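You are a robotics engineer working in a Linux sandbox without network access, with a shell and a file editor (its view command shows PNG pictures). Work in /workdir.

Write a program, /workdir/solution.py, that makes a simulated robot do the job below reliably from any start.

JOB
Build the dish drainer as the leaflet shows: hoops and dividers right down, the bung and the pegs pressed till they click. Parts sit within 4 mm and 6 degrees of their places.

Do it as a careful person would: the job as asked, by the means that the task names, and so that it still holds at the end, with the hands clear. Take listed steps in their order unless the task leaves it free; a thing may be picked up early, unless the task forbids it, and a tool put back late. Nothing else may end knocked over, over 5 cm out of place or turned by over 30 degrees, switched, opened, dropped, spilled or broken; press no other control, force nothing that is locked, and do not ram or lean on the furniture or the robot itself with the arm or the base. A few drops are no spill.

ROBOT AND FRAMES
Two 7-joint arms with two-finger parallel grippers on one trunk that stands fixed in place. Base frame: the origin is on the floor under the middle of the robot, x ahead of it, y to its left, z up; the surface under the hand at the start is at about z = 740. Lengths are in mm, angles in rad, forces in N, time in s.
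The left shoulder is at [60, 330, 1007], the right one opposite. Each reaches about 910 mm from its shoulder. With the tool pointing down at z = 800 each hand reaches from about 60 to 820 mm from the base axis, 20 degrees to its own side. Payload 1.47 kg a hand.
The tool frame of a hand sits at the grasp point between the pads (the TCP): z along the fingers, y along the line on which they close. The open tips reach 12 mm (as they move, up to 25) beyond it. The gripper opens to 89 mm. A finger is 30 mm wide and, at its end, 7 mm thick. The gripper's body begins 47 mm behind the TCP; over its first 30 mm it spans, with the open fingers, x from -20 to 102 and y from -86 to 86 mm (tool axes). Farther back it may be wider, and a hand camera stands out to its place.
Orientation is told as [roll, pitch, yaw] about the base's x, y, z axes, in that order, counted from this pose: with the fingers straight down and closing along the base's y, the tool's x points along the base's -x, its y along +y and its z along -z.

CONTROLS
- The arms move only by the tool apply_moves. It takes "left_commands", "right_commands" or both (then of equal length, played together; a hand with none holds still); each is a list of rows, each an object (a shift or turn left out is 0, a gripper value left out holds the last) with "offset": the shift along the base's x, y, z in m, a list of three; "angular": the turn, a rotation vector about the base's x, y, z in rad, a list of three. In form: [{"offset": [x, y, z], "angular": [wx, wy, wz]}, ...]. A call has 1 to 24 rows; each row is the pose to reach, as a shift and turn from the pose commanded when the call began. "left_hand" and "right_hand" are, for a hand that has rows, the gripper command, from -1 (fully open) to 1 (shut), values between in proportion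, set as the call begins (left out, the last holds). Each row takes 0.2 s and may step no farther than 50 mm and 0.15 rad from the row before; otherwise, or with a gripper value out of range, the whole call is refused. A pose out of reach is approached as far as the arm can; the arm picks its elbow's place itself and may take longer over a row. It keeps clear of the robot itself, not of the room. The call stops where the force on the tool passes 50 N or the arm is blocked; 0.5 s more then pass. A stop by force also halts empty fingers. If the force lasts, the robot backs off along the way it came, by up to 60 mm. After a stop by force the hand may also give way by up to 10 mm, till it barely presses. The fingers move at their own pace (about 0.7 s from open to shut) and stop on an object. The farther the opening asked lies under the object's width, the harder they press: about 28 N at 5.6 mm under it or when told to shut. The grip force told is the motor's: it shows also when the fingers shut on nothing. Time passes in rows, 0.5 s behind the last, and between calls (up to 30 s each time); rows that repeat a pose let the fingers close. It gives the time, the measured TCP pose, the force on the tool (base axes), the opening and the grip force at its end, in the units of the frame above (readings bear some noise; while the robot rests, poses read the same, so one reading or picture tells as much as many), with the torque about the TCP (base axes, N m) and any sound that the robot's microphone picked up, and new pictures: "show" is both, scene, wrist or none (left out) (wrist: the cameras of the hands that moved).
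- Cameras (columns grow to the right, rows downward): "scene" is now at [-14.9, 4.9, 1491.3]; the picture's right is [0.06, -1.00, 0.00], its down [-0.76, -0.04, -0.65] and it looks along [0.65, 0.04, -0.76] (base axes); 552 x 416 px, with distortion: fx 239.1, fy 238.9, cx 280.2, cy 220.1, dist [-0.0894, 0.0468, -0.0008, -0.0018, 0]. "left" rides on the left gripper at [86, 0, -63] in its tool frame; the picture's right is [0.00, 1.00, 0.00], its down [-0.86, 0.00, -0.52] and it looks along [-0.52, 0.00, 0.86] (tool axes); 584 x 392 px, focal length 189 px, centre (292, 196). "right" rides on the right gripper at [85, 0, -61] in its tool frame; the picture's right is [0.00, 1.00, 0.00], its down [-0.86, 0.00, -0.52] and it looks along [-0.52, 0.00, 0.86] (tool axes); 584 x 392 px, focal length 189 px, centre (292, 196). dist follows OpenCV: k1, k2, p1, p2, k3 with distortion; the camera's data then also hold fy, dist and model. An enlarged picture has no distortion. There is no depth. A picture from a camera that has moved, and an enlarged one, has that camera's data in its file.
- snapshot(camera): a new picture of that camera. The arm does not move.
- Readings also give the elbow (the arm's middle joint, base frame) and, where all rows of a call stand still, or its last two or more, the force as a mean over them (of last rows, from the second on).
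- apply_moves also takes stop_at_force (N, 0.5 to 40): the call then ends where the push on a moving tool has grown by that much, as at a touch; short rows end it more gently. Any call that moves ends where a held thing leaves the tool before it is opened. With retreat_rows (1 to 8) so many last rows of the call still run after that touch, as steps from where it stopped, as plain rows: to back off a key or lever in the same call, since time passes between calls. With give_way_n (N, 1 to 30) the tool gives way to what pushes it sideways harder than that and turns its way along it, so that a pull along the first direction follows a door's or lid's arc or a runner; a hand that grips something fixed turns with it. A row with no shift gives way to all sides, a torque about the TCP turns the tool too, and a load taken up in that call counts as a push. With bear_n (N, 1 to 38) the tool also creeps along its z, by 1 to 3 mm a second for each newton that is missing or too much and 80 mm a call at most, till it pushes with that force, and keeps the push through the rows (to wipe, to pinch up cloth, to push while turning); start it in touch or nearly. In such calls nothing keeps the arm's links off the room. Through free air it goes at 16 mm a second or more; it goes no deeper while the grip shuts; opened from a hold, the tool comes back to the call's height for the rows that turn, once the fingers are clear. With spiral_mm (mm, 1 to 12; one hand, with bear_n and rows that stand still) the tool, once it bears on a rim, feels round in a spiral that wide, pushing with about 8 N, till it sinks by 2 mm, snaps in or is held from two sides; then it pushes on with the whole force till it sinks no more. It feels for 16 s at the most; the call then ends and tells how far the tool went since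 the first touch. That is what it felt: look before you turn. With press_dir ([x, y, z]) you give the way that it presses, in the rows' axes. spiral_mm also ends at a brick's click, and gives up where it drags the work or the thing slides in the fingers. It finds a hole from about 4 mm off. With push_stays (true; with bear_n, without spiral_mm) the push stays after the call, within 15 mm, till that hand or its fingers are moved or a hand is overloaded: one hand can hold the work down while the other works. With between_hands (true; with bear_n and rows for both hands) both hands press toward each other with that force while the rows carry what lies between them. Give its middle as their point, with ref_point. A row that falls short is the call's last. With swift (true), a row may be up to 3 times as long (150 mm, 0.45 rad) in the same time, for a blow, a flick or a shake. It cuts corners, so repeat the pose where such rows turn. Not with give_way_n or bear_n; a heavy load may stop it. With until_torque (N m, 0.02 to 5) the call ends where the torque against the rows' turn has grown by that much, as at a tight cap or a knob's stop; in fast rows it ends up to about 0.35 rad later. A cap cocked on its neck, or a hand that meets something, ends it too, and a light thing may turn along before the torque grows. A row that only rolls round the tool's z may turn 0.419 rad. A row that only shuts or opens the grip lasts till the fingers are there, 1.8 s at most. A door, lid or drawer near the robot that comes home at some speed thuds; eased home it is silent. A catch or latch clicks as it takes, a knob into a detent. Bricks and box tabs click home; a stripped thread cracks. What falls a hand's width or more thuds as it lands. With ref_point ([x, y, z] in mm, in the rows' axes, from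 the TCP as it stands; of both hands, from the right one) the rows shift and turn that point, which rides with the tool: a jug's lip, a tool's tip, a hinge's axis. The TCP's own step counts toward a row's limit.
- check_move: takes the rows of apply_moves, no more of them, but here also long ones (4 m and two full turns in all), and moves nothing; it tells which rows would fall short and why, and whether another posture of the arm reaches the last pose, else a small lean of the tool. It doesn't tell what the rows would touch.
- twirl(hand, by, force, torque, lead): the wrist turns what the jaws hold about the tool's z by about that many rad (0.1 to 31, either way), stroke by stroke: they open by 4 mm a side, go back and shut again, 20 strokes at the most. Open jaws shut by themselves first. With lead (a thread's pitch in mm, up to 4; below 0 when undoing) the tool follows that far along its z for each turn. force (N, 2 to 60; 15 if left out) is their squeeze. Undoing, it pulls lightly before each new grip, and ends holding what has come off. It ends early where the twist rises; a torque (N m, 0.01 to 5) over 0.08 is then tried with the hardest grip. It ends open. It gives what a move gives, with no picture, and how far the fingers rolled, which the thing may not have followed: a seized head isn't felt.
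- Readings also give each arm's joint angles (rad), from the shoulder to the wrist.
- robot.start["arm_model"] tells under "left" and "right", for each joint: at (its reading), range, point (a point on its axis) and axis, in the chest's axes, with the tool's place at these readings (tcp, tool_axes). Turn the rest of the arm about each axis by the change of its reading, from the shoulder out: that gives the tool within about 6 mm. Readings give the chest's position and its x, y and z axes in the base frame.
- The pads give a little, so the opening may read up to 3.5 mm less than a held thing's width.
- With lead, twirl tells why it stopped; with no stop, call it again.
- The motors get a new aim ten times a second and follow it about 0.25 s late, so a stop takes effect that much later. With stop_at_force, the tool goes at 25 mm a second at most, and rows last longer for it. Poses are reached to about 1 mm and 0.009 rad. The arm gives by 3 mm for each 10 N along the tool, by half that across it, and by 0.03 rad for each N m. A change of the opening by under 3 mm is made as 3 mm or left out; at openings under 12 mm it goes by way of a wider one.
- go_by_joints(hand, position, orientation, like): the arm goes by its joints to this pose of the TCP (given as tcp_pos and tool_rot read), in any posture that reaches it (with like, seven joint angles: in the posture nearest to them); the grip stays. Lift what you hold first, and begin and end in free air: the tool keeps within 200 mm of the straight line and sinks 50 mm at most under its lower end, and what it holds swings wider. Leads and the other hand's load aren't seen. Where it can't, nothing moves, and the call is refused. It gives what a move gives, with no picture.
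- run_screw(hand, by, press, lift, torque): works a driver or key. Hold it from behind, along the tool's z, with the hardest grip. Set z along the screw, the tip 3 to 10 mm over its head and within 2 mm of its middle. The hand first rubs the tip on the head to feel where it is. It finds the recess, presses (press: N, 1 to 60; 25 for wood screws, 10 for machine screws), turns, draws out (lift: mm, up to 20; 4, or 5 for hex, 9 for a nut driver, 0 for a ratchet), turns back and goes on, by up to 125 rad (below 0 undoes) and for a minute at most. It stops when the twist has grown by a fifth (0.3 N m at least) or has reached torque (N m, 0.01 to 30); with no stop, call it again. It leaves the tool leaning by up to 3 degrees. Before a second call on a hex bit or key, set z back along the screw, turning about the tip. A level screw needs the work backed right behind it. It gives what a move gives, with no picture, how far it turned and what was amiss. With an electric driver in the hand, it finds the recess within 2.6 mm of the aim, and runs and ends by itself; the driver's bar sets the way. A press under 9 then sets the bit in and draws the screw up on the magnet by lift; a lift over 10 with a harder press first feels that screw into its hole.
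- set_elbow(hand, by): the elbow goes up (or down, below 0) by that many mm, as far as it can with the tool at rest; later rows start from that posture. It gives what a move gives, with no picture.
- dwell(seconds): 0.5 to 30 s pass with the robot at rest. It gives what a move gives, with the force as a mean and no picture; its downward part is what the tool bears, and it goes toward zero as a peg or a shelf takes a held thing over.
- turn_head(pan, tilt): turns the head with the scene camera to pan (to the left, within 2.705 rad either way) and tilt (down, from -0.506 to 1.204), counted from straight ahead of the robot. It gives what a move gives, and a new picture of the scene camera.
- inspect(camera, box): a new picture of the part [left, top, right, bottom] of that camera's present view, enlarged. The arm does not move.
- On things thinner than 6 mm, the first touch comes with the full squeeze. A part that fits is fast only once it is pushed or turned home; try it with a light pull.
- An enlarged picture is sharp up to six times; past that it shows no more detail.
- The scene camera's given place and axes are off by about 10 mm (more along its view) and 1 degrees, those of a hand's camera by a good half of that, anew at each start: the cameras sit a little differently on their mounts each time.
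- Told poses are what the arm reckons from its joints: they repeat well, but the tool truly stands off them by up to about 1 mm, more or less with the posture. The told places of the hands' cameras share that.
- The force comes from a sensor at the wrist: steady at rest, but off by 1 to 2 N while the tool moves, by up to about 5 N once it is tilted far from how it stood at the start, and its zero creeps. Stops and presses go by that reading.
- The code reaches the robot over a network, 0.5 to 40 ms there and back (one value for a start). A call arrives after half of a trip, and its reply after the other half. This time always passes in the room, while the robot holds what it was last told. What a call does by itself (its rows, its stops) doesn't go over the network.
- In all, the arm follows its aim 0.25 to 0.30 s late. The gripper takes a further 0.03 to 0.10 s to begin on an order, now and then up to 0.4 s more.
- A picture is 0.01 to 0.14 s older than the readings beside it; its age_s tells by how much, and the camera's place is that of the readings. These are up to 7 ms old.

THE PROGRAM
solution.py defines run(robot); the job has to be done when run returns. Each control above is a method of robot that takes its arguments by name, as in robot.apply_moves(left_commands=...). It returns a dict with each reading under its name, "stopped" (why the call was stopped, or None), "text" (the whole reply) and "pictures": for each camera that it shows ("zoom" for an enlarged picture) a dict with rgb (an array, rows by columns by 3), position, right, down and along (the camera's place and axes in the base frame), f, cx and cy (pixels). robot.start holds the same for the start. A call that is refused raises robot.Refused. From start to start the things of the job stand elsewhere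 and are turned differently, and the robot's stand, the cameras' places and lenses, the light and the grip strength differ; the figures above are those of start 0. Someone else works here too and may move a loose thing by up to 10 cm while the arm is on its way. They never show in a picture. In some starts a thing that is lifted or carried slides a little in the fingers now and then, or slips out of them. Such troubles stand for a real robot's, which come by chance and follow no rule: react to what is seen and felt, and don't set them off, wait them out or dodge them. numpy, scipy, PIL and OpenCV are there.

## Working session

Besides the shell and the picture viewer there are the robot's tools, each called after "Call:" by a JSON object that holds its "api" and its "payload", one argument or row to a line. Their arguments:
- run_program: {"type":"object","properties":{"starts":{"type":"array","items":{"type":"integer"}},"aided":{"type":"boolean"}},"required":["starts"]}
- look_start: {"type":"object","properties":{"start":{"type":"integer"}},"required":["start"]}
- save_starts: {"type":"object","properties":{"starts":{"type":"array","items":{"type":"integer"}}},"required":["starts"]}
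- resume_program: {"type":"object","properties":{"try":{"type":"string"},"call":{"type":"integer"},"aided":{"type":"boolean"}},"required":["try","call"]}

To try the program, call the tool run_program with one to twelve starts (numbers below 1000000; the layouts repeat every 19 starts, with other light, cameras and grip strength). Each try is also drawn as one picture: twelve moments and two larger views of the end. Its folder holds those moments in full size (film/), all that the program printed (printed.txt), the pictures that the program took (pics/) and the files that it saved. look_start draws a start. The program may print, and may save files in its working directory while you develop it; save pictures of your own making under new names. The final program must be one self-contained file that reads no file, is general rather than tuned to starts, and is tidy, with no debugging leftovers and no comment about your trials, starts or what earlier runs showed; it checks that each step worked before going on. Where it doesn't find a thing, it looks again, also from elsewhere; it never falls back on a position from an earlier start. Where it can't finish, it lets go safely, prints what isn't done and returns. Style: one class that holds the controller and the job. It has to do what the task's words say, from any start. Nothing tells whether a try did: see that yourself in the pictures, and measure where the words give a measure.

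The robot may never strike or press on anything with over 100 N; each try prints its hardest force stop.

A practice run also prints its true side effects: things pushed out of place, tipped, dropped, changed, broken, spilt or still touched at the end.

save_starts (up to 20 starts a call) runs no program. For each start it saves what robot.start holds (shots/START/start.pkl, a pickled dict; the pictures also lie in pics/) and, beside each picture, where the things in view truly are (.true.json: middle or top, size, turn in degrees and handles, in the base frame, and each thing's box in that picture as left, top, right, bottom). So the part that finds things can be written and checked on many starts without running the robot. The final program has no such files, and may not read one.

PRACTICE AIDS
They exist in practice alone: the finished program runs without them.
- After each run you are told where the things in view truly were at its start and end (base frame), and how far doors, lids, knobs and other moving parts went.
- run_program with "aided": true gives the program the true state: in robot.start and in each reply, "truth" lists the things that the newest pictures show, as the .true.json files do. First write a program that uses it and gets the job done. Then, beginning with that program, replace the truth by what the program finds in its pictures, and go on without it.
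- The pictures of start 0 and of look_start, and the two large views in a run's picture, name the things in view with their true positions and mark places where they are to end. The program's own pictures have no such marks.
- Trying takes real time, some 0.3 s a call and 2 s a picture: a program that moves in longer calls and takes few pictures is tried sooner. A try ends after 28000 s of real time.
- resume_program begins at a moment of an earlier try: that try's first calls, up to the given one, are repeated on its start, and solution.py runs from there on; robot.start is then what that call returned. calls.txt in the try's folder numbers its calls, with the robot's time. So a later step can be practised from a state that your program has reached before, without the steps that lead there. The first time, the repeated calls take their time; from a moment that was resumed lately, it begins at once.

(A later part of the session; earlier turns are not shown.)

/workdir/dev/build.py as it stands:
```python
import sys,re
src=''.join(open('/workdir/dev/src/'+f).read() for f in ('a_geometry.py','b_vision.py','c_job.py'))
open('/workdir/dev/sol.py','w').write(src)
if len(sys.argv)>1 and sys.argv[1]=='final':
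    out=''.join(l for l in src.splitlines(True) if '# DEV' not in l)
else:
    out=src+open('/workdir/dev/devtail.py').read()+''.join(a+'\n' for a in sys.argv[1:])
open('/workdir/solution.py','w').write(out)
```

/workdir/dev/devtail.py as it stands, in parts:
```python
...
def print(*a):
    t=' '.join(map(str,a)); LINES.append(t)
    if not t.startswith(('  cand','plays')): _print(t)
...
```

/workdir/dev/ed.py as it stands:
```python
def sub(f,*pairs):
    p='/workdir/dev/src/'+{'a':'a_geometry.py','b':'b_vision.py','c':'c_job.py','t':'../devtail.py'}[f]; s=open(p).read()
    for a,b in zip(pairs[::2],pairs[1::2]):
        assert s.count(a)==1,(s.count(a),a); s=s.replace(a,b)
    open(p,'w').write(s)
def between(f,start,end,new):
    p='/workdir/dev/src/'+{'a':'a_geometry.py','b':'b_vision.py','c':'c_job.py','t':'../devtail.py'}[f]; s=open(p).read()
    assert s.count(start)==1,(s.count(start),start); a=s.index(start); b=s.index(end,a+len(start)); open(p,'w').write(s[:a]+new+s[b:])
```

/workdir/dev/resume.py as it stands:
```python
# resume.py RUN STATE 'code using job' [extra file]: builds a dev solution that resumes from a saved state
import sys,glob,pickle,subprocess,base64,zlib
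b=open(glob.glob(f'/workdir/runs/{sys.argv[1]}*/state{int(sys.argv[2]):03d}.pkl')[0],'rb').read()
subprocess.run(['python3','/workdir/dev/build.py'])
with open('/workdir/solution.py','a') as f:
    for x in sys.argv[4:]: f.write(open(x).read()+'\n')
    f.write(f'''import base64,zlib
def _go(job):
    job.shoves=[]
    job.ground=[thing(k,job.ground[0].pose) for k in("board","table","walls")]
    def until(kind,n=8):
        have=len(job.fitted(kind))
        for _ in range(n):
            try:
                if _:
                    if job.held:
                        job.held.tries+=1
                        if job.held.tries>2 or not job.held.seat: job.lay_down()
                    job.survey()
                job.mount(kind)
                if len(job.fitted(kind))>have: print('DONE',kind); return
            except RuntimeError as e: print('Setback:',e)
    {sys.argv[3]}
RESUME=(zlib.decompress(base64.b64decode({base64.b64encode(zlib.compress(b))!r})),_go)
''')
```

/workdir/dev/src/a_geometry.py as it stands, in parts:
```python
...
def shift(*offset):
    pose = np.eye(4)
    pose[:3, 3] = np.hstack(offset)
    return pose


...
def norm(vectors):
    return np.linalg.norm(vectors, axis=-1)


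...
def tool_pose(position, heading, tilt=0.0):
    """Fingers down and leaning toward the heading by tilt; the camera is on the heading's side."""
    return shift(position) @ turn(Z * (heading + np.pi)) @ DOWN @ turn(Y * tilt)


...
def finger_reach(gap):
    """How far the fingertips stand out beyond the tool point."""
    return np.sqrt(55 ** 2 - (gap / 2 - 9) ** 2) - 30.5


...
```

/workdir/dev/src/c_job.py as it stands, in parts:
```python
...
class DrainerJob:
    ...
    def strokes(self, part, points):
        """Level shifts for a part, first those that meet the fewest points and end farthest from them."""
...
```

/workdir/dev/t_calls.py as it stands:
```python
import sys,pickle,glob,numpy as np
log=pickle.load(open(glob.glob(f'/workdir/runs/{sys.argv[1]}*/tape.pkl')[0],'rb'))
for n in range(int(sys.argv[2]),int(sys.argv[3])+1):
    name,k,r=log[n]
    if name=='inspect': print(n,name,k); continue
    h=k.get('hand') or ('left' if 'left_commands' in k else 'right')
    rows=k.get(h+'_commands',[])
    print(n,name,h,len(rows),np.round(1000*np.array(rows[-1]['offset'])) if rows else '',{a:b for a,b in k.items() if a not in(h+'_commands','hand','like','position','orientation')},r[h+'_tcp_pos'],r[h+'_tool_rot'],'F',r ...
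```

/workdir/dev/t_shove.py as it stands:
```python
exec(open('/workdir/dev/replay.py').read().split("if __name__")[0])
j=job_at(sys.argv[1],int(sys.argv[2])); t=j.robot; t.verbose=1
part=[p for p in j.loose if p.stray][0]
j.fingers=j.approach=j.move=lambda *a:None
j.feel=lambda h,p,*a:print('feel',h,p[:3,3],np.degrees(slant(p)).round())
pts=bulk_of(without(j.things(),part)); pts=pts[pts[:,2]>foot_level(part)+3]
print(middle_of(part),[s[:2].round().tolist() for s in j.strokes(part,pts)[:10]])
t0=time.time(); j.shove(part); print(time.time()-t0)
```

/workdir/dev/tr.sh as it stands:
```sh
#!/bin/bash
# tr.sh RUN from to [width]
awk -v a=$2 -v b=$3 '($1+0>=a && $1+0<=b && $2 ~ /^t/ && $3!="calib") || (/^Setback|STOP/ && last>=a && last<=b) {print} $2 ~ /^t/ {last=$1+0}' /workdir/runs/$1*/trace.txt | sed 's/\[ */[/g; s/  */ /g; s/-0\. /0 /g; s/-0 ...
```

```bash
cd /workdir/dev; python3 - <<'E'
from ed import sub
sub('c','''            gaps = np.minimum(obstacles.query(own + np.linspace(0, stroke[:2], 9)[1:, None])[0], 40)
''','''            gaps = np.minimum(obstacles.query(own + np.linspace(0, stroke[:2], 12)[:, None])[0], 40)
            met = (gaps < 3).mean(1)
''','''stroke @ inward / 20 - 200 * (gaps < 3).mean() - 20 * in_vain''','''stroke @ inward / 20 - 600 * (met.max() - met[0]) - 20 * in_vain''',
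'''for length in np.arange(norm(stroke), -1, -10)])''','''for length in np.arange(norm(stroke), -11, -20)])''',
'''self.strokes(part, points)[:30]''','''self.strokes(part, points)[:20]''',
'''        poses = [tool_pose(spot + 4 * Z, heading, tilt) @ shift(-Z * finger_reach(0))
                 for tilt in TILTS[:6] for heading in np.arange(24) * np.pi / 12]''',
'''        poses = [tool_pose(spot + 4 * Z, heading, tilt) @ shift(18 * tilt, 0, -finger_reach(0))
                 for tilt in TILTS for heading in np.arange(24) * np.pi / 12]''',
'''for length in np.arange(norm(stroke), -11, -20)])''','''for length in np.r_[0:norm(stroke):20, norm(stroke)]])''')
E
python3 build.py; (python3 t_shove.py 033_start83 339;python3 t_shove.py 033_start83 391; python3 t_shove.py 033_start89 569) | cut -c1-200
```

```text
[647.5 298.5 753.4] [[16.0, 109.0], [12.0, -16.0], [16.0, 12.0], [16.0, -12.0], [12.0, 16.0], [6.0, -50.0], [19.0, 7.0], [18.0, -8.0], [20.0, 46.0], [19.0, -46.0]]
feel left [639.5 231.7 770.2] 15.0
339 t528 touched miss [ 15.8 108.9   0. ] [0. 0. 0.] p [ 219.6  384.6 1110.1] F [0.  0.1 0. ] gap 88.8 g 0.1 
feel left [ 236.8  503.4 1110.1] 0.0
339 t528 shoved miss [0. 0. 1.] [0. 0. 0.] p [ 219.6  384.6 1110.1] F [0.  0.1 0. ] gap 88.8 g 0.1 
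4.172956705093384
[645.9 237.4 753.7] [[10.0, -17.0], [14.0, 14.0], [14.0, -14.0], [17.0, 10.0], [17.0, -10.0], [5.0, -19.0], [10.0, 17.0], [13.0, 48.0], [19.0, 5.0], [19.0, -5.0]]
feel left [647.1 245.3 772.5] 0.0
391 t632 touched miss [ 10.1 -17.2   0. ] [0. 0. 0.] p [ 219.9  385.4 1110.2] F [-0.2  0.   0. ] gap 88.8 g 0.0 
feel left [ 230.   368.2 1110.2] 0.0
391 t632 shoved miss [-0. -0. -2.] [0. 0. 0.] p [ 219.9  385.4 1110.2] F [-0.2  0.   0. ] gap 88.8 g 0.0 
2.210172653198242
[557.3  21.2 782.8] [[-11.0, 17.0], [-15.0, 14.0], [-2.0, 50.0], [-6.0, 19.0], [-18.0, 9.0], [-19.0, 5.0], [25.0, 107.0], [-1.0, 20.0], [-20.0, -1.0], [-19.0, -6.0]]
236.07868337631226
```

```bash
cd /workdir/dev; python3 resume.py 033_start83 391 'until("divider",6)'; grep -n "^391\|^ *391" ../runs/033_start83/calls.txt | cut -c1-200; python3 t_calls.py 033_start83 390 392 | cut -c1-200
```

```text
391:391 632.4 s inspect
390 go_by_joints left 0  {} [219.9, 385.4, 1110.2] [-0.003, 0.0, -3.14] F [-0.2, 0.0, 0.0] gap 88.8  
391 inspect {'camera': 'scene', 'box': [159, 187, 251, 256]}
392 apply_moves left 1 [0. 0. 0.] {'left_hand': 1.0} [220.3, 385.3, 1110.3] [-0.003, 0.0, -3.14] F [-0.2, 0.1, -0.1] gap 0.0  
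```

Call:
{"api": "resume_program", "payload": {
  "try": "033_start83",
  "call": 391,
  "aided": true
}}

```text
start 83: the program ran to its end; ended at 843 s after 116 calls; force stops 0; side effects: none; picture: runs/035_start83/film.png
truly, at the start (base frame, mm): drainer base middle [673.0, -9.0, 769.0], turned -92.0 degrees; plate hoop middle [760.0, 192.0, 802.0], turned -92.0 degrees; plate hoop middle [762.0, 235.0, 802.0], turned -92.0 degrees; plate hoop middle [763.0, 278.0, 802.0], turned -92.0 degrees; plate hoop middle [765.0, 321.0, 802.0], turned -92.0 degrees; plate hoop middle [767.0, 364.0, 802.0], turned -92.0 degrees; flatware caddy middle [676.0, -274.0, 792.0], turned 97.0 degrees; caddy divider middle [606.0, 223.0, 800.0], turned -92.0 degrees; caddy divider middle [609.0, 303.0, 800.0], turned -92.0 degrees; glass peg middle [575.0, -206.0, 803.0], turned -92.0 degrees; glass peg middle [573.0, -264.0, 803.0], turned -92.0 degrees; glass peg middle [571.0, -322.0, 803.0], turned -92.0 degrees; glass peg middle [569.0, -380.0, 803.0], turned -92.0 degrees; drain bung middle [741.0, -344.0, 767.0], turned -79.0 degrees
truly, at the end (base frame, mm): drainer base middle [673.0, -9.0, 769.0], turned -92.0 degrees; plate hoop middle [713.0, -29.0, 808.0], turned 88.0 degrees; plate hoop middle [715.0, 5.0, 808.0], turned -92.0 degrees; plate hoop middle [716.0, 39.0, 808.0], turned -92.0 degrees; plate hoop middle [717.0, 73.0, 808.0], turned -92.0 degrees; plate hoop middle [719.0, 107.0, 808.0], turned -92.0 degrees; flatware caddy middle [710.0, -111.0, 814.0], turned 88.0 degrees; caddy divider middle [727.0, -111.0, 826.0], turned 88.0 degrees; caddy divider middle [609.0, 303.0, 800.0], turned -92.0 degrees; glass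 peg middle [575.0, -206.0, 803.0], turned -92.0 degrees; glass peg middle [573.0, -264.0, 803.0], turned -92.0 degrees; glass peg middle [571.0, -322.0, 803.0], turned -92.0 degrees; glass peg middle [569.0, -380.0, 803.0], turned -92.0 degrees; drain bung middle [598.0, -129.0, 779.0], turned 97.0 degrees; beige kit board middle [683.0, -10.0, 758.0], turned -92.0 degrees; dish drainer leaflet middle [995.0, -35.0, 873.0], turned -89.0 degrees
Setback: no hand could take a divider as it lay
Setback: no hand could take a divider as it lay
Setback: no hand could take a divider as it lay
DONE divider
calls 116 real 267 cpu 22
```

```bash
cd /workdir/dev; bash tr.sh 035_start83 0 200 210 | grep -v -E " (line|press|locate|survey) ?"
```

```text
5 t646 touched miss [10.1 -17.2 0. ] [0. 0. 0.] p [647.4 244.5 780.1] F [-0.2 0.2 0.2] gap 0.0 g 22.4 
7 t648 shoved miss [0 0 -2.] [0. 0. 0.] p [652.2 236.3 780. ] F [0.9 -0.4 3.1] gap 0.0 g 22.1 
Setback: no hand could take a divider as it lay
27 t680 stray l:div 130/140 l:div 136/140 l:div 135/139 s:div 100/102 at [645.7 237.3 753.7] d [-5.9 5. -17.5] up [15. 99. -1.] foot 751.0 TRUE [645. 237. 754.] tilt 90
31 t694 touched miss [14. 14.3 0. ] [0. 0. 0.] p [646.1 245. 780. ] F [-0.1 0.1 0.3] gap 0.0 g 23.4 
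33 t696 shoved miss [0 0 -2.] [0. 0. 0.] p [652.8 250.8 779.8] F [-0.4 0. 0.3] gap 0.0 g 22.4 
Setback: no hand could take a divider as it lay
53 t727 stray l:div 135/138 l:div 133/136 l:div 134/135 s:div 60/61 at [646.3 290.8 754. ] d [-6.3 4.7 -17.3] up [17. 99. 0.] foot 751.7 TRUE [646. 290. 754.] tilt 90
57 t742 touched miss [16.9 108.7 0. ] [0. 0. 0.] p [638.1 225.2 779. ] F [-0.2 0.2 0.3] gap 0.0 g 23.0 
59 t748 shoved miss [0. 0. 1.] [0. 0. 0.] p [654.1 329.6 779.9] F [0. -0.1 -0.2] gap 0.0 g 22.6 
Setback: no hand could take a divider as it lay
79 t779 stray l:div 136/140 l:div 135/140 l:div 135/139 s:div 110/110 at [644.7 385.5 753.5] d [-7.1 1.9 -17.8] up [-13. 99. 0] foot 750.8 TRUE [644. 384. 754.] tilt 90
79 t779 plan divider left tilt 1 cost 89 q4 1.70 q7 -1.5 <lambda> pinch [0. 0. 38.] w 47 overlap 2.0
84 t789 look l:div 122/128 s:div 86/86 at [644.2 385.5 753.2] d [-0.6 0. -0.3] up [-13. 99. -1.] foot 750.8 TRUE [644. 384. 754.] tilt 90
88 t795 grip p [645.5 375.6 775.4] F [-0.4 0.2 0.1] gap 47.1 g 27.9 
97 t814 aim r:div 51/55 s:div 83/84 [-1.2 3.3 -1.1] miss [5.5 0. -0.1] [0.4 -0.5 0.8]
100 t818 grip p [419. -16.9 939.5] F [-0.5 -0.7 -0.2] gap 3.9 g 25.5 
108 t831 aim r:div 27/33 r:bas 23/23 r:cad 123/170 s:div 100/104 s:bas 123/123 s:cad 99/125 [0.4 0.1 0.1][0 0 -0.1] [0.4 -0.1 -0.2] [0 -1.7 0 ][0. 0 0.3] miss [1.8 -0.1 -5.2] [-0.2 0.7 -0.4]
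110 t837 down h -0.1 p [727.9 -117.7 878.8] F [-0.8 -0.4 3.2] gap 3.9 g 25.4 
112 t841 down h -0.2 p [727.2 -117.9 878.7] F [0.9 0.4 2.2] gap 3.9 g 25.7 
116 t843 check r:div 25/28 r:bas 0/0 s:div 29/29 s:bas 123/123 miss [-0.3 -0.2 0. ] [-0.2 0.1 -1. ]
```

```bash
cd /workdir/dev; python3 t_calls.py 035_start83 4 9 | cut -c1-260;  python3 t_calls.py 035_start83 30 35 | cut -c1-260; python3 - <<'E'
import pickle
log=pickle.load(open('/workdir/runs/035_start83/tape.pkl','rb'))
for n in (7,33): print(log[n][2]['text'][:500])
E
```

```text
4 apply_moves left 9 [   1.   -1. -181.] {} [648.2, 244.6, 809.2] [0.0, -0.002, 2.874] F [-0.3, 0.1, 0.3] gap 0.0  
5 apply_moves left 8 [ -1.   1. -37.] {'stop_at_force': 5.0} [647.4, 244.5, 780.1] [-0.002, 0.005, 2.883] F [-0.2, 0.2, 0.2] gap 0.0 stopped in row 8 (left hand): the force on the tool changed  
6 apply_moves left 1 [ 0.  0. -2.] {} [647.5, 244.4, 780.0] [-0.001, 0.007, 2.883] F [0.1, 0.3, 3.0] gap 0.0  
7 apply_moves left 4 [ 10. -17.   0.] {'stop_at_force': 9.0} [652.2, 236.3, 780.0] [-0.002, 0.006, 2.881] F [0.9, -0.4, 3.1] gap 0.0 stopped in row 4 (left hand): the force on the tool changed  
8 apply_moves left 1 [ 0.  0. 25.] {} [651.9, 236.5, 803.3] [-0.002, 0.007, 2.883] F [0.3, -0.1, 0.0] gap 0.0  
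9 apply_moves left 9 [  0.   0. 187.] {} [651.4, 237.0, 989.3] [0.0, 0.002, 2.883] F [-0.4, 0.1, 0.3] gap 0.0  
30 apply_moves left 10 [   1.   -1. -183.] {} [647.8, 244.2, 807.8] [0.002, 0.002, -3.14] F [-0.3, 0.5, -0.1] gap 0.0  
31 apply_moves left 8 [ -1.   1. -35.] {'stop_at_force': 5.0} [646.1, 245.0, 780.0] [-0.002, -0.003, 3.14] F [-0.1, 0.1, 0.3] gap 0.0 stopped in row 8 (left hand): the force on the tool changed  
32 apply_moves left 1 [ 0.  0. -2.] {} [647.4, 244.9, 779.9] [-0.002, -0.002, 3.14] F [-1.7, 0.5, 4.0] gap 0.0  
33 apply_moves left 4 [14. 14.  0.] {'stop_at_force': 9.0} [652.8, 250.8, 779.8] [-0.002, -0.002, -3.141] F [-0.4, 0.0, 0.3] gap 0.0 stopped in row 4 (left hand): the force on the tool changed  
34 apply_moves left 1 [ 0.  0. 25.] {} [651.7, 249.9, 802.7] [-0.002, -0.002, 3.14] F [0.1, 0.2, 0.2] gap 0.0  
35 apply_moves left 11 [  0.   0. 187.] {} [651.9, 250.2, 990.7] [-0.002, -0.004, 3.14] F [0.0, 0.0, -0.1] gap 0.0  
time_s: 647.9
left_tcp_pos: [652.2, 236.3, 780.0]
left_tool_rot: [-0.002, 0.006, 2.881]
left_wrist_force: [0.9, -0.4, 3.1]
left_wrist_torque: [-0.07, -0.05, 0.01]
left_finger_gap: 0.0
left_gripper_force: 22.1
left_joint angles: [0.143, 0.658, 0.017, 1.674, -0.016, 0.803, -0.093]
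left_elbow: [277.9, 298.0, 1207.0]
right_tcp_pos: [220.0, -384.9, 1110.3]
right_tool_rot: [0.002, -0.002, -3.14]
right_wrist_force: [-0.3, 0.1, 0.2]
right_wrist_torque: [-0.02, -0.04, 0.0]
right_finger_gap: 0.0
right_gri
time_s: 696.3
left_tcp_pos: [652.8, 250.8, 779.8]
left_tool_rot: [-0.002, -0.002, -3.141]
left_wrist_force: [-0.4, 0.0, 0.3]
left_wrist_torque: [0.01, -0.05, -0.02]
left_finger_gap: 0.0
left_gripper_force: 22.4
left_joint angles: [0.131, 0.658, 0.003, 1.672, -0.005, 0.812, 0.138]
left_elbow: [279.0, 300.8, 1207.1]
right_tcp_pos: [219.8, -385.0, 1110.3]
right_tool_rot: [0.002, -0.002, -3.14]
right_wrist_force: [-0.5, 0.2, 0.0]
right_wrist_torque: [-0.02, -0.06, 0.0]
right_finger_gap: 0.0
right_gr
```

```bash
cd /workdir; ls dev dev/src; wc -l dev/src/*; cat dev/build.py
```

```text
dev:
ba0.py
ba1.pkl
ba1.py
ba2.py
build.py
col.py
devtail.py
dump.py
e1.py
e2.py
e3.py
e4.py
e5.py
e6.py
e7.py
ed.py
fit0.py
kin0.py
m3.py
meas.py
meas2.py
mont.py
pano.py
reach0.py
reach1.py
replay.py
resume.py
room.py
scan.py
sol.py
src
src_v016
src_v019
src_v022
src_v026
src_v031
src_v032
t_aim.py
t_aims.py
t_base.py
t_cad.py
t_cad2.py
t_cadset.py
t_cal.py
t_cal2.py
t_calls.py
t_click.py
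t_col.py
t_div.py
t_from.py
t_hoop.py
t_load.py
t_mounts.py
t_moves.py
t_plan.py
t_rail.py
t_raw.py
t_raw2.py
t_sec.py
t_shove.py
t_stage.py
t_stock.py
t_stray.py
t_strayset.py
t_survey.py
t_table.py
t_trace.py
t_trace2.py
t_traceset.py
tr.sh
truth.py
x_div.py
x_drop.py
x_hand.py
xlib.py

dev/src:
a_geometry.py
b_vision.py
c_job.py
  291 dev/src/a_geometry.py
  362 dev/src/b_vision.py
 1270 dev/src/c_job.py
 1923 total
import sys,re
src=''.join(open('/workdir/dev/src/'+f).read() for f in ('a_geometry.py','b_vision.py','c_job.py'))
open('/workdir/dev/sol.py','w').write(src)
if len(sys.argv)>1 and sys.argv[1]=='final':
    out=''.join(l for l in src.splitlines(True) if '# DEV' not in l)
else:
    out=src+open('/workdir/dev/devtail.py').read()+''.join(a+'\n' for a in sys.argv[1:])
open('/workdir/solution.py','w').write(out)
```

```bash
cd /workdir; sed -n 1,520p dev/src/c_job.py
```

```text
# ---------------------------------------------------------------- the job

def pinch(point, width, along=None, across=None, spread=0.0, aside=0.0):
    """A place to take a part by: the pads close across it, or else any way round the line along it.

    spread: how far to either side of the point they find a hold on that line; aside: how far off their middle it is.
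    """
    return Item(point=np.array(point, float), width=width, along=along, across=across, spread=spread, aside=aside)


def rod(point, width, along=Z, across=None):
    return pinch(point, width, along, across, 15.0)


def handling(top, depth, floor, lift, engaged, entry, hover, clicks=False):
    """How an upright part is handled, in mm.

    top: its pinch; depth: that pinch's place along the fingers; floor: the height that they must stay above.
    lift: the rise that frees the part from its stand. engaged, entry, hover: heights over its seat at which
    it is safely in, at which it is just clear, and from which the seat can be seen.
    """
    return Item(pinch=top, width=top.width, depth=depth, floor=floor, lift=lift, engaged=engaged, entry=entry,
                hover=hover, clicks=clicks)


HANDLING = {
    "bung": handling(pinch(24 * Z, 16, Z), 12, 15.5, 36, 8.3, 13, 44, clicks=True),
    "hoop": handling(pinch(92.3 * Z, 11.8, Y), 12, 60, 40, 6, 19, 36),
    "caddy": handling(pinch(66 * Z, 54.4, across=X), 10, 40, 45, 6, 16, 26),
    "divider": handling(pinch(88 * Z, 4, across=X), 16, 79, 36, 30, 79, 88),
    "peg": handling(pinch(88 * Z, 14.8, Z), 6, 50, 52, 7.5, 15, 40, clicks=True),
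}
# Where a part can be taken when it lies anyhow.
PINCHES = {
    "bung": [pinch(12 * Z, 30, Z, aside=aside) for aside in (0, -9, 9)],
    "hoop": [rod((0, y, z), 11.8) for y in (-45, 45) for z in (22, 36, 52)] + [rod(92.3 * Z, 11.8, Y)],
    "caddy": [pinch((0, y, z), 54.4, across=X) for y, z in ((0, 10), (0, 70), (-42, 30), (42, 30))]
    + [pinch((x, 0, 40), 80, across=Z) for x in (-20, 20)],
    "divider": [rod(z * Z, 47, across=Y) for z in (20, 38, 56)]
    + [pinch((0, y, z), 4, across=X) for y, z in ((0, 4), (0, 92), (-20, 25), (20, 25), (-20, 60), (20, 60))],
    "peg": [rod(z * Z, 14.8) for z in (38, 50, 62, 88)] + [pinch(5 * Z, 19.4, Z)],
}
# What points up when a part rests on a table, the most useful way first.
RESTS = {"bung": [Z, unit(X + 0.65 * Z), unit(X - 0.5 * Z)], "hoop": [X], "caddy": [Z, Y, X], "divider": [X],
         "peg": [Z, X]}
TILTS = np.radians([0, 8, 15, -15, 22, 30, -30, 37, 44, -44])
STEEPEST = np.radians(50)
ATTITUDES = np.array([turn(vector) for vector in Rotation.random(2000, np.random.default_rng(0)).as_rotvec()])
CAMERA_MOUNT = shift(86, 0, -63) @ turn(-Y * 0.544) @ turn(Z * np.pi / 2)
WORK_MIDDLE = np.array([630.0, 40.0, 770.0])
SETBACKS = 16
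STILL = {"offset": [0.0, 0.0, 0.0]}


def seats():
    """The places to fill, in the leaflet's order; those of the dividers count from the caddy."""
    places = [("bung", shift(DRAIN_PLACE, -10))] + [("hoop", shift(place, -16)) for place in HOOP_PLACES]
    places += [("caddy", shift(100, 42, 0))] + [("divider", shift(0, y, 4) @ turn(Z * np.pi / 2)) for y in (-17, 17)]
    places += [("peg", shift(place, 0)) for place in PEG_PLACES]
    return [Item(kind=kind, local=local, part=None) for kind, local in places]


def grasp_pose(kind, tilt):
    """The tool in the part's frame, closing across the part and leaning about the closing line."""
    way = HANDLING[kind]
    room = (way.pinch.point[2] - way.floor - 15 * abs(np.sin(tilt))) / np.cos(tilt)
    return tool_pose(way.pinch.point, np.pi / 2, tilt) @ shift(-Z * max(way.depth, finger_reach(way.width) - room))


def approaches(part, hold):
    """Attitudes of the tool, in the part's frame, in which it can come down on a pinch."""
    down = -part.pose[2, :3]
    if hold.across is None:
        level = unit(np.cross(hold.along, down + 1e-3 * X))
        closings = [apply(turn(hold.along * roll), level) for roll in np.arange(-5, 6) * 0.28]
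    else:
        closings = [hold.across]
    attitudes = [frame_of(closing, unit(down - closing * (closing @ down))) @ turn(Y * tilt)
                 for closing in closings if abs(closing @ down) < np.sin(STEEPEST)
                 for tilt in np.radians([0, -14, 14, -28, 28, -38, 38, -46, 46])]
    return [attitude for attitude in attitudes if slant(part.pose @ attitude) < STEEPEST]


def grasp_at(hold, attitude, overlap):
    """The tool in the part's frame, so deep that the pads reach overlap (mm) beyond a pinch."""
    askew = abs(attitude[:3, 2] @ hold.along) if hold.spread else 0.0
    bite = (overlap - hold.spread * askew) / max(np.sqrt(1 - askew ** 2), 0.7)
    return shift(hold.point) @ attitude @ shift(hold.aside, 0, bite - finger_reach(hold.width))


def reach_costs(hand, poses, rise, margin=0.0):
    """How hard it is for the arm to come down on each of the tool poses from rise above; infinite if it can't."""
    low, low_ease = joint_angles(hand, poses)
    high, high_ease = joint_angles(hand, [shift(Z * rise) @ pose for pose in poses])
    costs = 30 * np.maximum(0, 1.1 - np.minimum(low[:, 3], high[:, 3])) + 4 * np.maximum(0, abs(low[:, 6]) - 2)
    by_other_arm = norm(np.array(poses)[:, :2, 3] - shoulder(OTHER[hand])[:2]) < 290
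    return np.where((np.minimum(low_ease, high_ease) < margin) | by_other_arm, np.inf, costs)


def end_costs(hand, poses, rise, gap, points, floor, strict=True):
    """The reach costs, and those of coming close to any of the points or below a floor."""
    costs = reach_costs(hand, poses, rise, 0.0 if strict else -0.12)
    boxes = gripper_boxes(gap)
    points = points[norm(points[:, :2] - poses[0][:2, 3]) < 330]
    for k in np.flatnonzero(np.isfinite(costs)):
        room = min(clearance(shift(Z * rise * share) @ poses[k], boxes, points) for share in (0, 0.4, 1))
        free = lowest(poses[k], boxes) > floor and (room > 2 or not strict)
        costs[k] += 60 / max(room, 0.1) if free else np.inf
    return costs


def like_turns(kind):
    """Turns about its own axis that leave a part as it is."""
    count = 24 if SHAPES[kind].round else 2
    return [turn(Z * 2 * np.pi * k / count) for k in range(count)]


def nearest_seating(seat, part):
    """The seat's pose, turned about its axis as near to the part's own turn as its shape allows."""
    local = inverse(seat) @ part.pose
    angle = np.arctan2(local[1, 0] - local[0, 1], local[0, 0] + local[1, 1])
    return seat @ turn(Z * (angle if part.shape.round else np.pi * np.round(angle / np.pi)))


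def mishaps(kind):
    """Shifts and turns by which a part may stand off its seat, after the one that leaves it in place."""
    ways = [shift(Z * height) for height in range(0, int(HANDLING[kind].entry), 6)][:5]
    if kind == "caddy":
        on_rim = [shift(0, y, 6.5) @ turn(X * 0.125) for y in (3, 12)] + [shift(5, 0, 6.5) @ turn(-Y * 0.24)]
        ways += on_rim + [turn(Z * np.pi) @ way @ turn(Z * np.pi) for way in on_rim]
    return ways


def squared_up(hold, in_hand):
    """A part's pose in the hand once the pads have closed on a pinch and drawn it into line."""
    point = apply(in_hand, hold.point)
    axis = in_hand[:3, :3] @ (hold.along if hold.across is None else hold.across)
    change = swing(axis, unit(axis * (1, 0, 1)) if hold.across is None else Y * np.sign(axis[1]))
    return shift(point * (1, 0, 1)) @ turn(change) @ shift(-point) @ in_hand


def resting_freedom(part):
    """A stray part has been seen from all sides; one in its stand may lean a little, any other rest on an edge."""
    if part.stray:
        return freedom([part], shift(middle_of(part)), (2, 2, 0.6, 0.015, 0.015, 0.05))
    if part.kind in ("hoop", "divider", "peg"):
        return freedom([part], part.pose, (8, 8, 0.4, 0.008, 0.04 if part.kind == "hoop" else 0.015, 0.1))
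    return freedom([part], shift(middle_of(part)), (8, 8, 3, 0.05, 0.05, 0.2))


def stand_under(part):
    """The stand that an upright hoop or divider comes in, as a list of one or none."""
    pose = upright(part.pose, part.pose[:3, 3])
    return [thing(stand, pose) for kind, stand in (("hoop", "rack"), ("divider", "holder")) if kind == part.kind]


def within_reach(hand, pose):
    """The pose, drawn in toward the shoulder as far as the arm needs."""
    inward = unit((shoulder(hand) - pose[:3, 3]) * (1, 1, 0))
    options = [shift(inward * distance) @ pose for distance in range(0, 300, 6)]
    return options[int(np.argmax(joint_angles(hand, options)[1] > 0))]


def raised(hand, pose, level):
    return pose if pose[2, 3] > level - 1 else within_reach(hand, shift(Z * (level - pose[2, 3])) @ pose)


def aloft(hand, pose):
    return raised(hand, pose, TABLE_LEVEL + 250)


def parking_pose(hand):
    return tool_pose((220, 385 * SIDE[hand], 1110), 0.0)


class DrainerJob:
    """Moves the arms, keeps track of the kit and builds the drainer. A step that fails raises RuntimeError."""

    def __init__(self, robot):
        self.robot = robot
        self.reading = robot.start
        self.cameras = dict(robot.start["pictures"])
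        self.mounts = {"left": CAMERA_MOUNT, "right": CAMERA_MOUNT, "scene": np.eye(4)}
        self.tints = {}
        self.base = None
        self.seats = seats()
        self.loose = []
        self.fixtures = []
        self.ground = []
        self.last_seen = {}
        self.failed_grasps = []
        self.shoves = []
        self.held = None
        self.clicked = False
        self.calibrated = False

    # ------------------------------------------------------------ state

    def tool(self, hand):
        pose = shift(self.reading[f"{hand}_tcp_pos"])
        pose[:3, :3] = Rotation.from_euler("xyz", self.reading[f"{hand}_tool_rot"]).as_matrix()
        return pose @ DOWN

    def gap(self, hand):
        return self.reading[f"{hand}_finger_gap"]

    def force(self, hand):
        return np.array(self.reading[f"{hand}_wrist_force"])

    def fitted(self, *kinds):
        return [seat.part for seat in self.seats if seat.part and (seat.kind in kinds or not kinds)]

    def open_seats(self, kind):
        return [seat for seat in self.seats if seat.kind == kind and not seat.part]

    def seat_pose(self, seat):
        carrier = self.fitted("caddy")[0] if seat.kind == "divider" else self.base
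        return carrier.pose @ seat.local

    def things(self):
        return [self.base] + self.fitted() + self.loose + self.fixtures

    def missing(self, kind):
        at_hand = self.loose + ([self.held.part] if self.held else [])
        return len(self.open_seats(kind)) - sum(part.kind == kind for part in at_hand)

    def forget(self, part):
        self.loose = without(self.loose, part)
        self.last_seen[part.kind] = middle_of(part)

    def board_level(self):
        return self.base.pose[2, 3] - BASE_HEIGHT

    def free_spot(self, *left_out):
        """A place on the bare table between the robot and the board."""
        spots = [apply(self.ground[0].pose, np.array([-270.0, y, 0.0])) for y in range(-300, 301, 30)]
        points = bulk_of(without(self.things(), *left_out))
        return min(spots, key=lambda spot: abs(spot[1]) + 20 * max(0, 95 - norm(points - spot).min()))

    # ------------------------------------------------------------ motion

    def command(self, hand, rows, **options):
        self.reading = self.robot.apply_moves(**{f"{hand}_commands": rows}, **options)
        self.clicked |= "snap" in str(self.reading.get("heard"))
        held = self.held
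        if held and held.hand == hand:
            held.part.pose = self.tool(hand) @ held.in_hand
            if self.gap(hand) < max(held.pinch.width - 3.4, 0.6):
                self.note_slip()
                raise RuntimeError(f"the {held.part.kind} slipped")
        return self.reading["stopped"]

    def note_slip(self):
        """A part that has slipped is gone, or else hangs in the fingers by a thinner place and must be laid down."""
        held, self.held = self.held, None
        self.command(held.hand, [STILL] * 3)
        if self.gap(held.hand) < 1.5:
            self.forget(held.part)
        else:
            held.pinch, held.seat = pinch(held.pinch.point, self.gap(held.hand)), None
            self.held = held

    def follow(self, hand, poses, **options):
        """Sends the tool through poses, counted from where it truly is. Returns why it stopped, if it did."""
        for first in range(0, len(poses), 24):
            start = self.tool(hand)
            rows = [{"offset": ((pose[:3, 3] - start[:3, 3]) / 1000).tolist(),
                     "angular": turn_between(start, pose).tolist()} for pose in poses[first:first + 24]]
            stopped = self.command(hand, rows, **options)
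            if stopped:
                return stopped
        return None

    def move(self, hand, pose):
        """A short straight move through free air."""
        stopped = self.follow(hand, glide(hand, self.tool(hand), pose))
        if stopped:
            raise RuntimeError(f"the {hand} hand was stopped: {stopped}")

    def feel(self, hand, pose, force, pace=5.0):
        """A slow straight move, by pace (mm) a row, that ends at a touch. Returns the way left."""
        start = self.tool(hand)
        change, swivel = pose[:3, 3] - start[:3, 3], turn_between(start, pose)
        rows = min(int(norm(change) / pace) + 1, 24)
        self.follow(hand, [shift(start[:3, 3] + change * share) @ turn(swivel * share) @ shift(-start[:3, 3]) @ start
                           for share in np.arange(1, rows + 1) / rows], stop_at_force=force)
        return norm(pose[:3, 3] - self.tool(hand)[:3, 3])

    def fingers(self, hand, gap):
        if abs(self.gap(hand) - gap) > 2:
            self.command(hand, [STILL], **{f"{hand}_hand": float(np.clip(1 - 2 * gap / 89, -1, 1))})

    def route(self, hand, end):
        """Rows that rise as far as needed, cross over and come down at the end pose."""
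        start, points = self.tool(hand), bulk_of(self.things()) if self.base else np.zeros((0, 3))
        bodies = [(np.eye(4), gripper_boxes(self.gap(hand)))]
        if self.held and self.held.hand == hand:
            bodies.append((self.held.in_hand, self.held.part.shape.boxes))

        def room(poses):
            return min(min(clearance(pose @ local, boxes, points), lowest(pose @ local, boxes) - TABLE_LEVEL - 12)
                       for pose in poses for local, boxes in bodies)

        near_ends = min(4.0, room([start, end]) - 1)
        for level in min(start[2, 3], end[2, 3]) + np.arange(0, 300, 15):
            high = [raised(hand, pose, level) for pose in (start, end)]
            across = glide(hand, *high)
            up = [] if high[0] is start else glide(hand, start, high[0]) + high[:1]
            down = [] if high[1] is end else high[1:] + glide(hand, high[1], end)
            if room(high + across) >= 18 and room([start] + up + down) >= near_ends:
                return up + across + down
        raise RuntimeError(f"the {hand} hand has no free way")

    def travel(self, hand, end):
        start = self.tool(hand)
        if norm(end[:3, 3] - start[:3, 3]) > 3 or norm(turn_between(start, end)) > 0.03:
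            stopped = self.follow(hand, self.route(hand, end) + [end, end])
            if stopped:
                raise RuntimeError(f"the {hand} hand was stopped: {stopped}")

    def parked(self, hand):
        return norm(self.tool(hand)[:3, 3] - parking_pose(hand)[:3, 3]) < 10

    def swing_over(self, hand, end):
        """Takes an empty hand high over a pose by its joints, into the elbow-up posture that the plans count on."""
        self.travel(hand, aloft(hand, self.tool(hand)))
        pose = aloft(hand, end)
        try:
            self.reading = self.robot.go_by_joints(
                hand=hand, position=pose[:3, 3].tolist(), like=joint_angles(hand, pose)[0][0].tolist(),
                orientation=Rotation.from_matrix((pose @ DOWN)[:3, :3]).as_euler("xyz").tolist())
        except self.robot.Refused:
            self.travel(hand, pose)

    def approach(self, hand, end):
        """Brings an empty hand to a pose over the kit, with the other one out of the way."""
        self.park(*(other for other in SIDE if other != hand))
        if self.parked(hand) or abs(self.reading[f"{hand}_joint angles"][2]) > 1.0:
            self.swing_over(hand, end)
        self.travel(hand, end)

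    def park(self, *hands):
        for hand in hands:
            if self.parked(hand):
                continue
            if self.held and self.held.hand == hand:
                attitude = shift(-self.tool(hand)[:3, 3]) @ self.tool(hand)
                self.travel(hand, shift(parking_pose(hand)[:3, 3]) @ attitude)
            else:
                self.swing_over(hand, parking_pose(hand))

    # ------------------------------------------------------------ looking

    def camera_pose(self, camera, picture):
        if camera in SIDE:
            return self.tool(camera) @ self.mounts[camera]
        pose = shift(picture["position"])
        pose[:3, :3] = Rotation.from_matrix(np.c_[picture["right"], picture["down"], picture["along"]]).as_matrix()
        return pose @ self.mounts[camera]

    def view_of(self, camera, picture):
        white = white_of(picture["rgb"])
        tint = self.tints.setdefault(camera, white / white.mean())
        robot = []
        for hand in SIDE:
            tool, elbow = self.tool(hand), np.array(self.reading[f"{hand}_elbow"])
            forearm = apply(tool, -247 * Z) - elbow
            boxes = gripper_boxes(self.gap(hand))
            gripper = Item(colour="dark", solids=[], boxes=boxes[:JAW_BOXES] if hand == camera else boxes)
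            arm = Item(colour=None, solids=[], boxes=box(50, 50, (0, norm(forearm)))[None])
            robot += [Item(kind="robot", pose=tool, shape=gripper),
                      Item(kind="robot", pose=shift(elbow) @ turn(swing(Z, forearm)), shape=arm)]
        return Item(camera=camera, pose=self.camera_pose(camera, picture), f=picture["f"], robot=robot,
                    centre=np.array([picture["cx"], picture["cy"]]),
                    image=(picture["rgb"] / (tint * white.mean())).astype(np.float32))

    def pixels_of(self, camera, points):
        """Where points lie in a camera's whole picture, and that picture's size."""
        whole = self.cameras[camera]
        frame = Item(pose=self.camera_pose(camera, whole), f=whole["f"], centre=np.array([whole["cx"], whole["cy"]]))
        return project(frame, points), np.array(whole["rgb"].shape[1::-1])

    def enlarge(self, camera, middle, half, size):
        half = np.minimum(half, size / 2)
        middle = np.clip(middle, half, size - half)
        bounds = np.rint(np.r_[middle - half, middle + half]).astype(int).tolist()
        return self.robot.inspect(camera=camera, box=bounds)["pictures"]["zoom"]

    def look(self, camera, points, margin=15.0):
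        """An enlarged view that just holds the points, with a margin (mm)."""
        pixels, size = self.pixels_of(camera, (points[:, None] + margin * np.r_[np.eye(3), -np.eye(3)]).reshape(-1, 3))
        low, high = np.clip(pixels.min(0), 0, size), np.clip(pixels.max(0), 0, size)
        half = size * max(((high - low) / size).max(), 1 / 6) / 2
        return self.view_of(camera, self.enlarge(camera, (low + high) / 2, half, size))

    def look_from(self, hand, place, heading, tilt, points):
        """A hand camera's view of points; the heading counts from the way that the arm reaches out."""
        out = place - shoulder(hand)
        self.approach(hand, within_reach(hand, tool_pose(place, np.arctan2(out[1], out[0]) + heading, tilt)))
        return self.look(hand, points, 10.0)

    def overview(self):
        """The whole work area with the arms out of the way, joined from three enlarged pictures."""
        self.park(*SIDE)
        middle, size = self.pixels_of("scene", WORK_MIDDLE)
        half = self.cameras["scene"]["f"] * 0.26 * size / size[1]
        tiles = [self.enlarge("scene", middle + (k * 1.2 * half[0], 0), half, size) for k in (-1, 0, 1)]
        return self.view_of("scene", stitch(tiles))

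    def wide_views(self, overview):
        """The overview, and after it, for as long as more are asked for, each hand's view from high up."""
        yield overview
        for hand in SIDE:
            middle = WORK_MIDDLE + 130 * SIDE[hand] * Y
            yield self.look_from(hand, middle + (-110, 0, 260), 0.0, 0.3, middle + corners(box(170, 300, 1)))

    # ------------------------------------------------------------ the base

    def base_points(self):
        return apply(self.base.pose, corners(box(130, 95, (0, 12))))

    def base_freedom(self, play):
        return freedom([self.base] + self.fitted(), self.base.pose, (play, play, 0.2, 0.001, 0.001, play / 120))

    def base_marks(self):
        """What sits tight on the base and so tells its place."""
        return [self.base] + self.fitted("bung", "peg")

    def search_base(self, view, centres, span, turns):
        """Sets the base, with all that is on it, where the view shows it best."""
        riders = [self.base] + self.fitted()
        group = [thing(each.kind, inverse(self.base.pose) @ each.pose) for each in riders]
        maps = {each.kind: colour_map(view, each.kind, []) for each in group}
        attitude = shift(-self.base.pose[:3, 3]) @ self.base.pose
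        attitudes = [turn(Z * angle) @ attitude for angle in turns]
        found = [result for centre in centres for result in search(view, maps, group, attitudes, centre, span, 3.0)[:1]]
        _, pose = max(found, key=lambda result: result[0], default=(0, self.base.pose))
        for rider, each in zip(riders, group):
            rider.pose = pose @ each.pose

    def base_in_place(self, view, reach=5.0, least=40):
        """Corrects the base's pose by a little; false, and no change, unless enough edges bear it out."""
        riders = [self.base] + self.fitted()
        poses = [each.pose for each in riders]
        sightings = fit([view], self.base_marks(), [self.base_freedom(3.0)], self.things(), reach)
        if sum(map(agreeing, sightings)) >= 0.55 * max(sum(seen.shown for seen in sightings), least):
            return True
        for rider, pose in zip(riders, poses):
            rider.pose = pose
        return False

    def follow_base(self, view):
        """Finds the base again, even if it has been moved."""
        if self.base_in_place(view):
            return
        centres = [self.base.pose[:3, 3] + (x, y, 0) for x, y in product((-60, 60), repeat=2)]
        self.search_base(view, centres, 66, np.radians(np.arange(-45, 46, 3)))
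        if not self.base_in_place(view, 8.0):
            raise RuntimeError("the base is not to be seen")

    def sight_base(self, view, span, turns):
        """Fits the empty base to a view whose camera may sit well off its told place. None if it doesn't show."""
        reckoned = self.base.pose
        ray = reckoned[:3, 3] - view.pose[:3, 3]
        self.search_base(view, [reckoned[:3, 3] + share * ray for share in (0, -0.045, 0.045)], span, turns)
        loosely = freedom([self.base], self.base.pose, (15, 15, 15, 0.015, 0.015, 0.05))
        seen, = fit([view], [self.base], [loosely], [])
        self.trace("calib", [seen])  # DEV
        shown = support([seen], self.base) > 0.6
        seen.pose, self.base.pose = self.base.pose, reckoned
        return seen if shown else None

    def find_base(self):
        """Sets the base where the line of sight to it meets the level of its deck."""
        deck = TABLE_LEVEL + BOARD_HEIGHT + BASE_HEIGHT
        self.base = thing("base", shift(WORK_MIDDLE[:2], deck))
        for view in self.wide_views(self.overview()):
            seen = self.sight_base(view, 260, np.radians(np.arange(0, 360, 3)))
            if seen:
                self.base.pose = upright(seen.pose, onto_level(view, project(view, seen.pose[None, :3, 3]), deck)[0])
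                return
        raise RuntimeError("the base is not to be seen")

    def calibrate(self):
        """Finds how the cameras truly sit, from views of the base's holes and studs."""
        self.find_base()
        sightings, freedoms = [], []
        for camera in ("left", "right", "scene"):
            own = [self.sight_base(view, 48, np.radians([-4, -2, 0, 2, 4])) for view in self.calibration_views(camera)]
            own = [seen for seen in own if seen]
            if len(own) < (3 if camera in SIDE else 1):
                raise RuntimeError(f"the {camera} camera doesn't see the base well")
            sigma = (6, 6, 9, 0.012, 0.012, 0.012) if camera in SIDE else (10, 10, 20, 0.02, 0.02, 0.02)
            freedoms.append(freedom([seen.view for seen in own], None, sigma))
            sightings += own
        plays = [freedom([seen.view], None, (0.5, 0.5, 0.5, 0.002, 0.002, 0.002)) for seen in sightings]
        all_free = freedoms + plays + [freedom([self.base], self.base.pose, (30, 30, 3, 0.001, 0.001, 0.05))]
        for slack in (30.0, 3.0, 1.0):
            adjust(sightings, all_free, slack)
        print("plays", [round(float(norm(free.moved[:3])), 1) for free in plays])  # DEV
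        if max(norm(free.moved[:3]) for free in plays) > 3.0:
            raise RuntimeError("the views of the base don't agree")
        for free in freedoms:
            camera = free.members[0].camera
            self.mounts[camera] = self.mounts[camera] @ shift(free.moved[:3]) @ turn(free.moved[3:])
        self.calibrated = True

    def calibration_views(self, camera):
        if camera not in SIDE:
            return [self.look(camera, self.base_points(), 25.0)]
        middle = self.base.pose[:3, 3]
        middle = middle - 40 * unit((middle - shoulder(camera)) * (1, 1, 0))
        views = [self.look_from(camera, middle + 145 * Z, heading, tilt, self.base_points())
                 for heading, tilt in ((-1.7, 0), (0, 0), (1.7, 0), (0, 0.5))]
        self.park(camera)
        return views

    # ------------------------------------------------------------ the loose parts

    def find_parts(self, view, kind):
```

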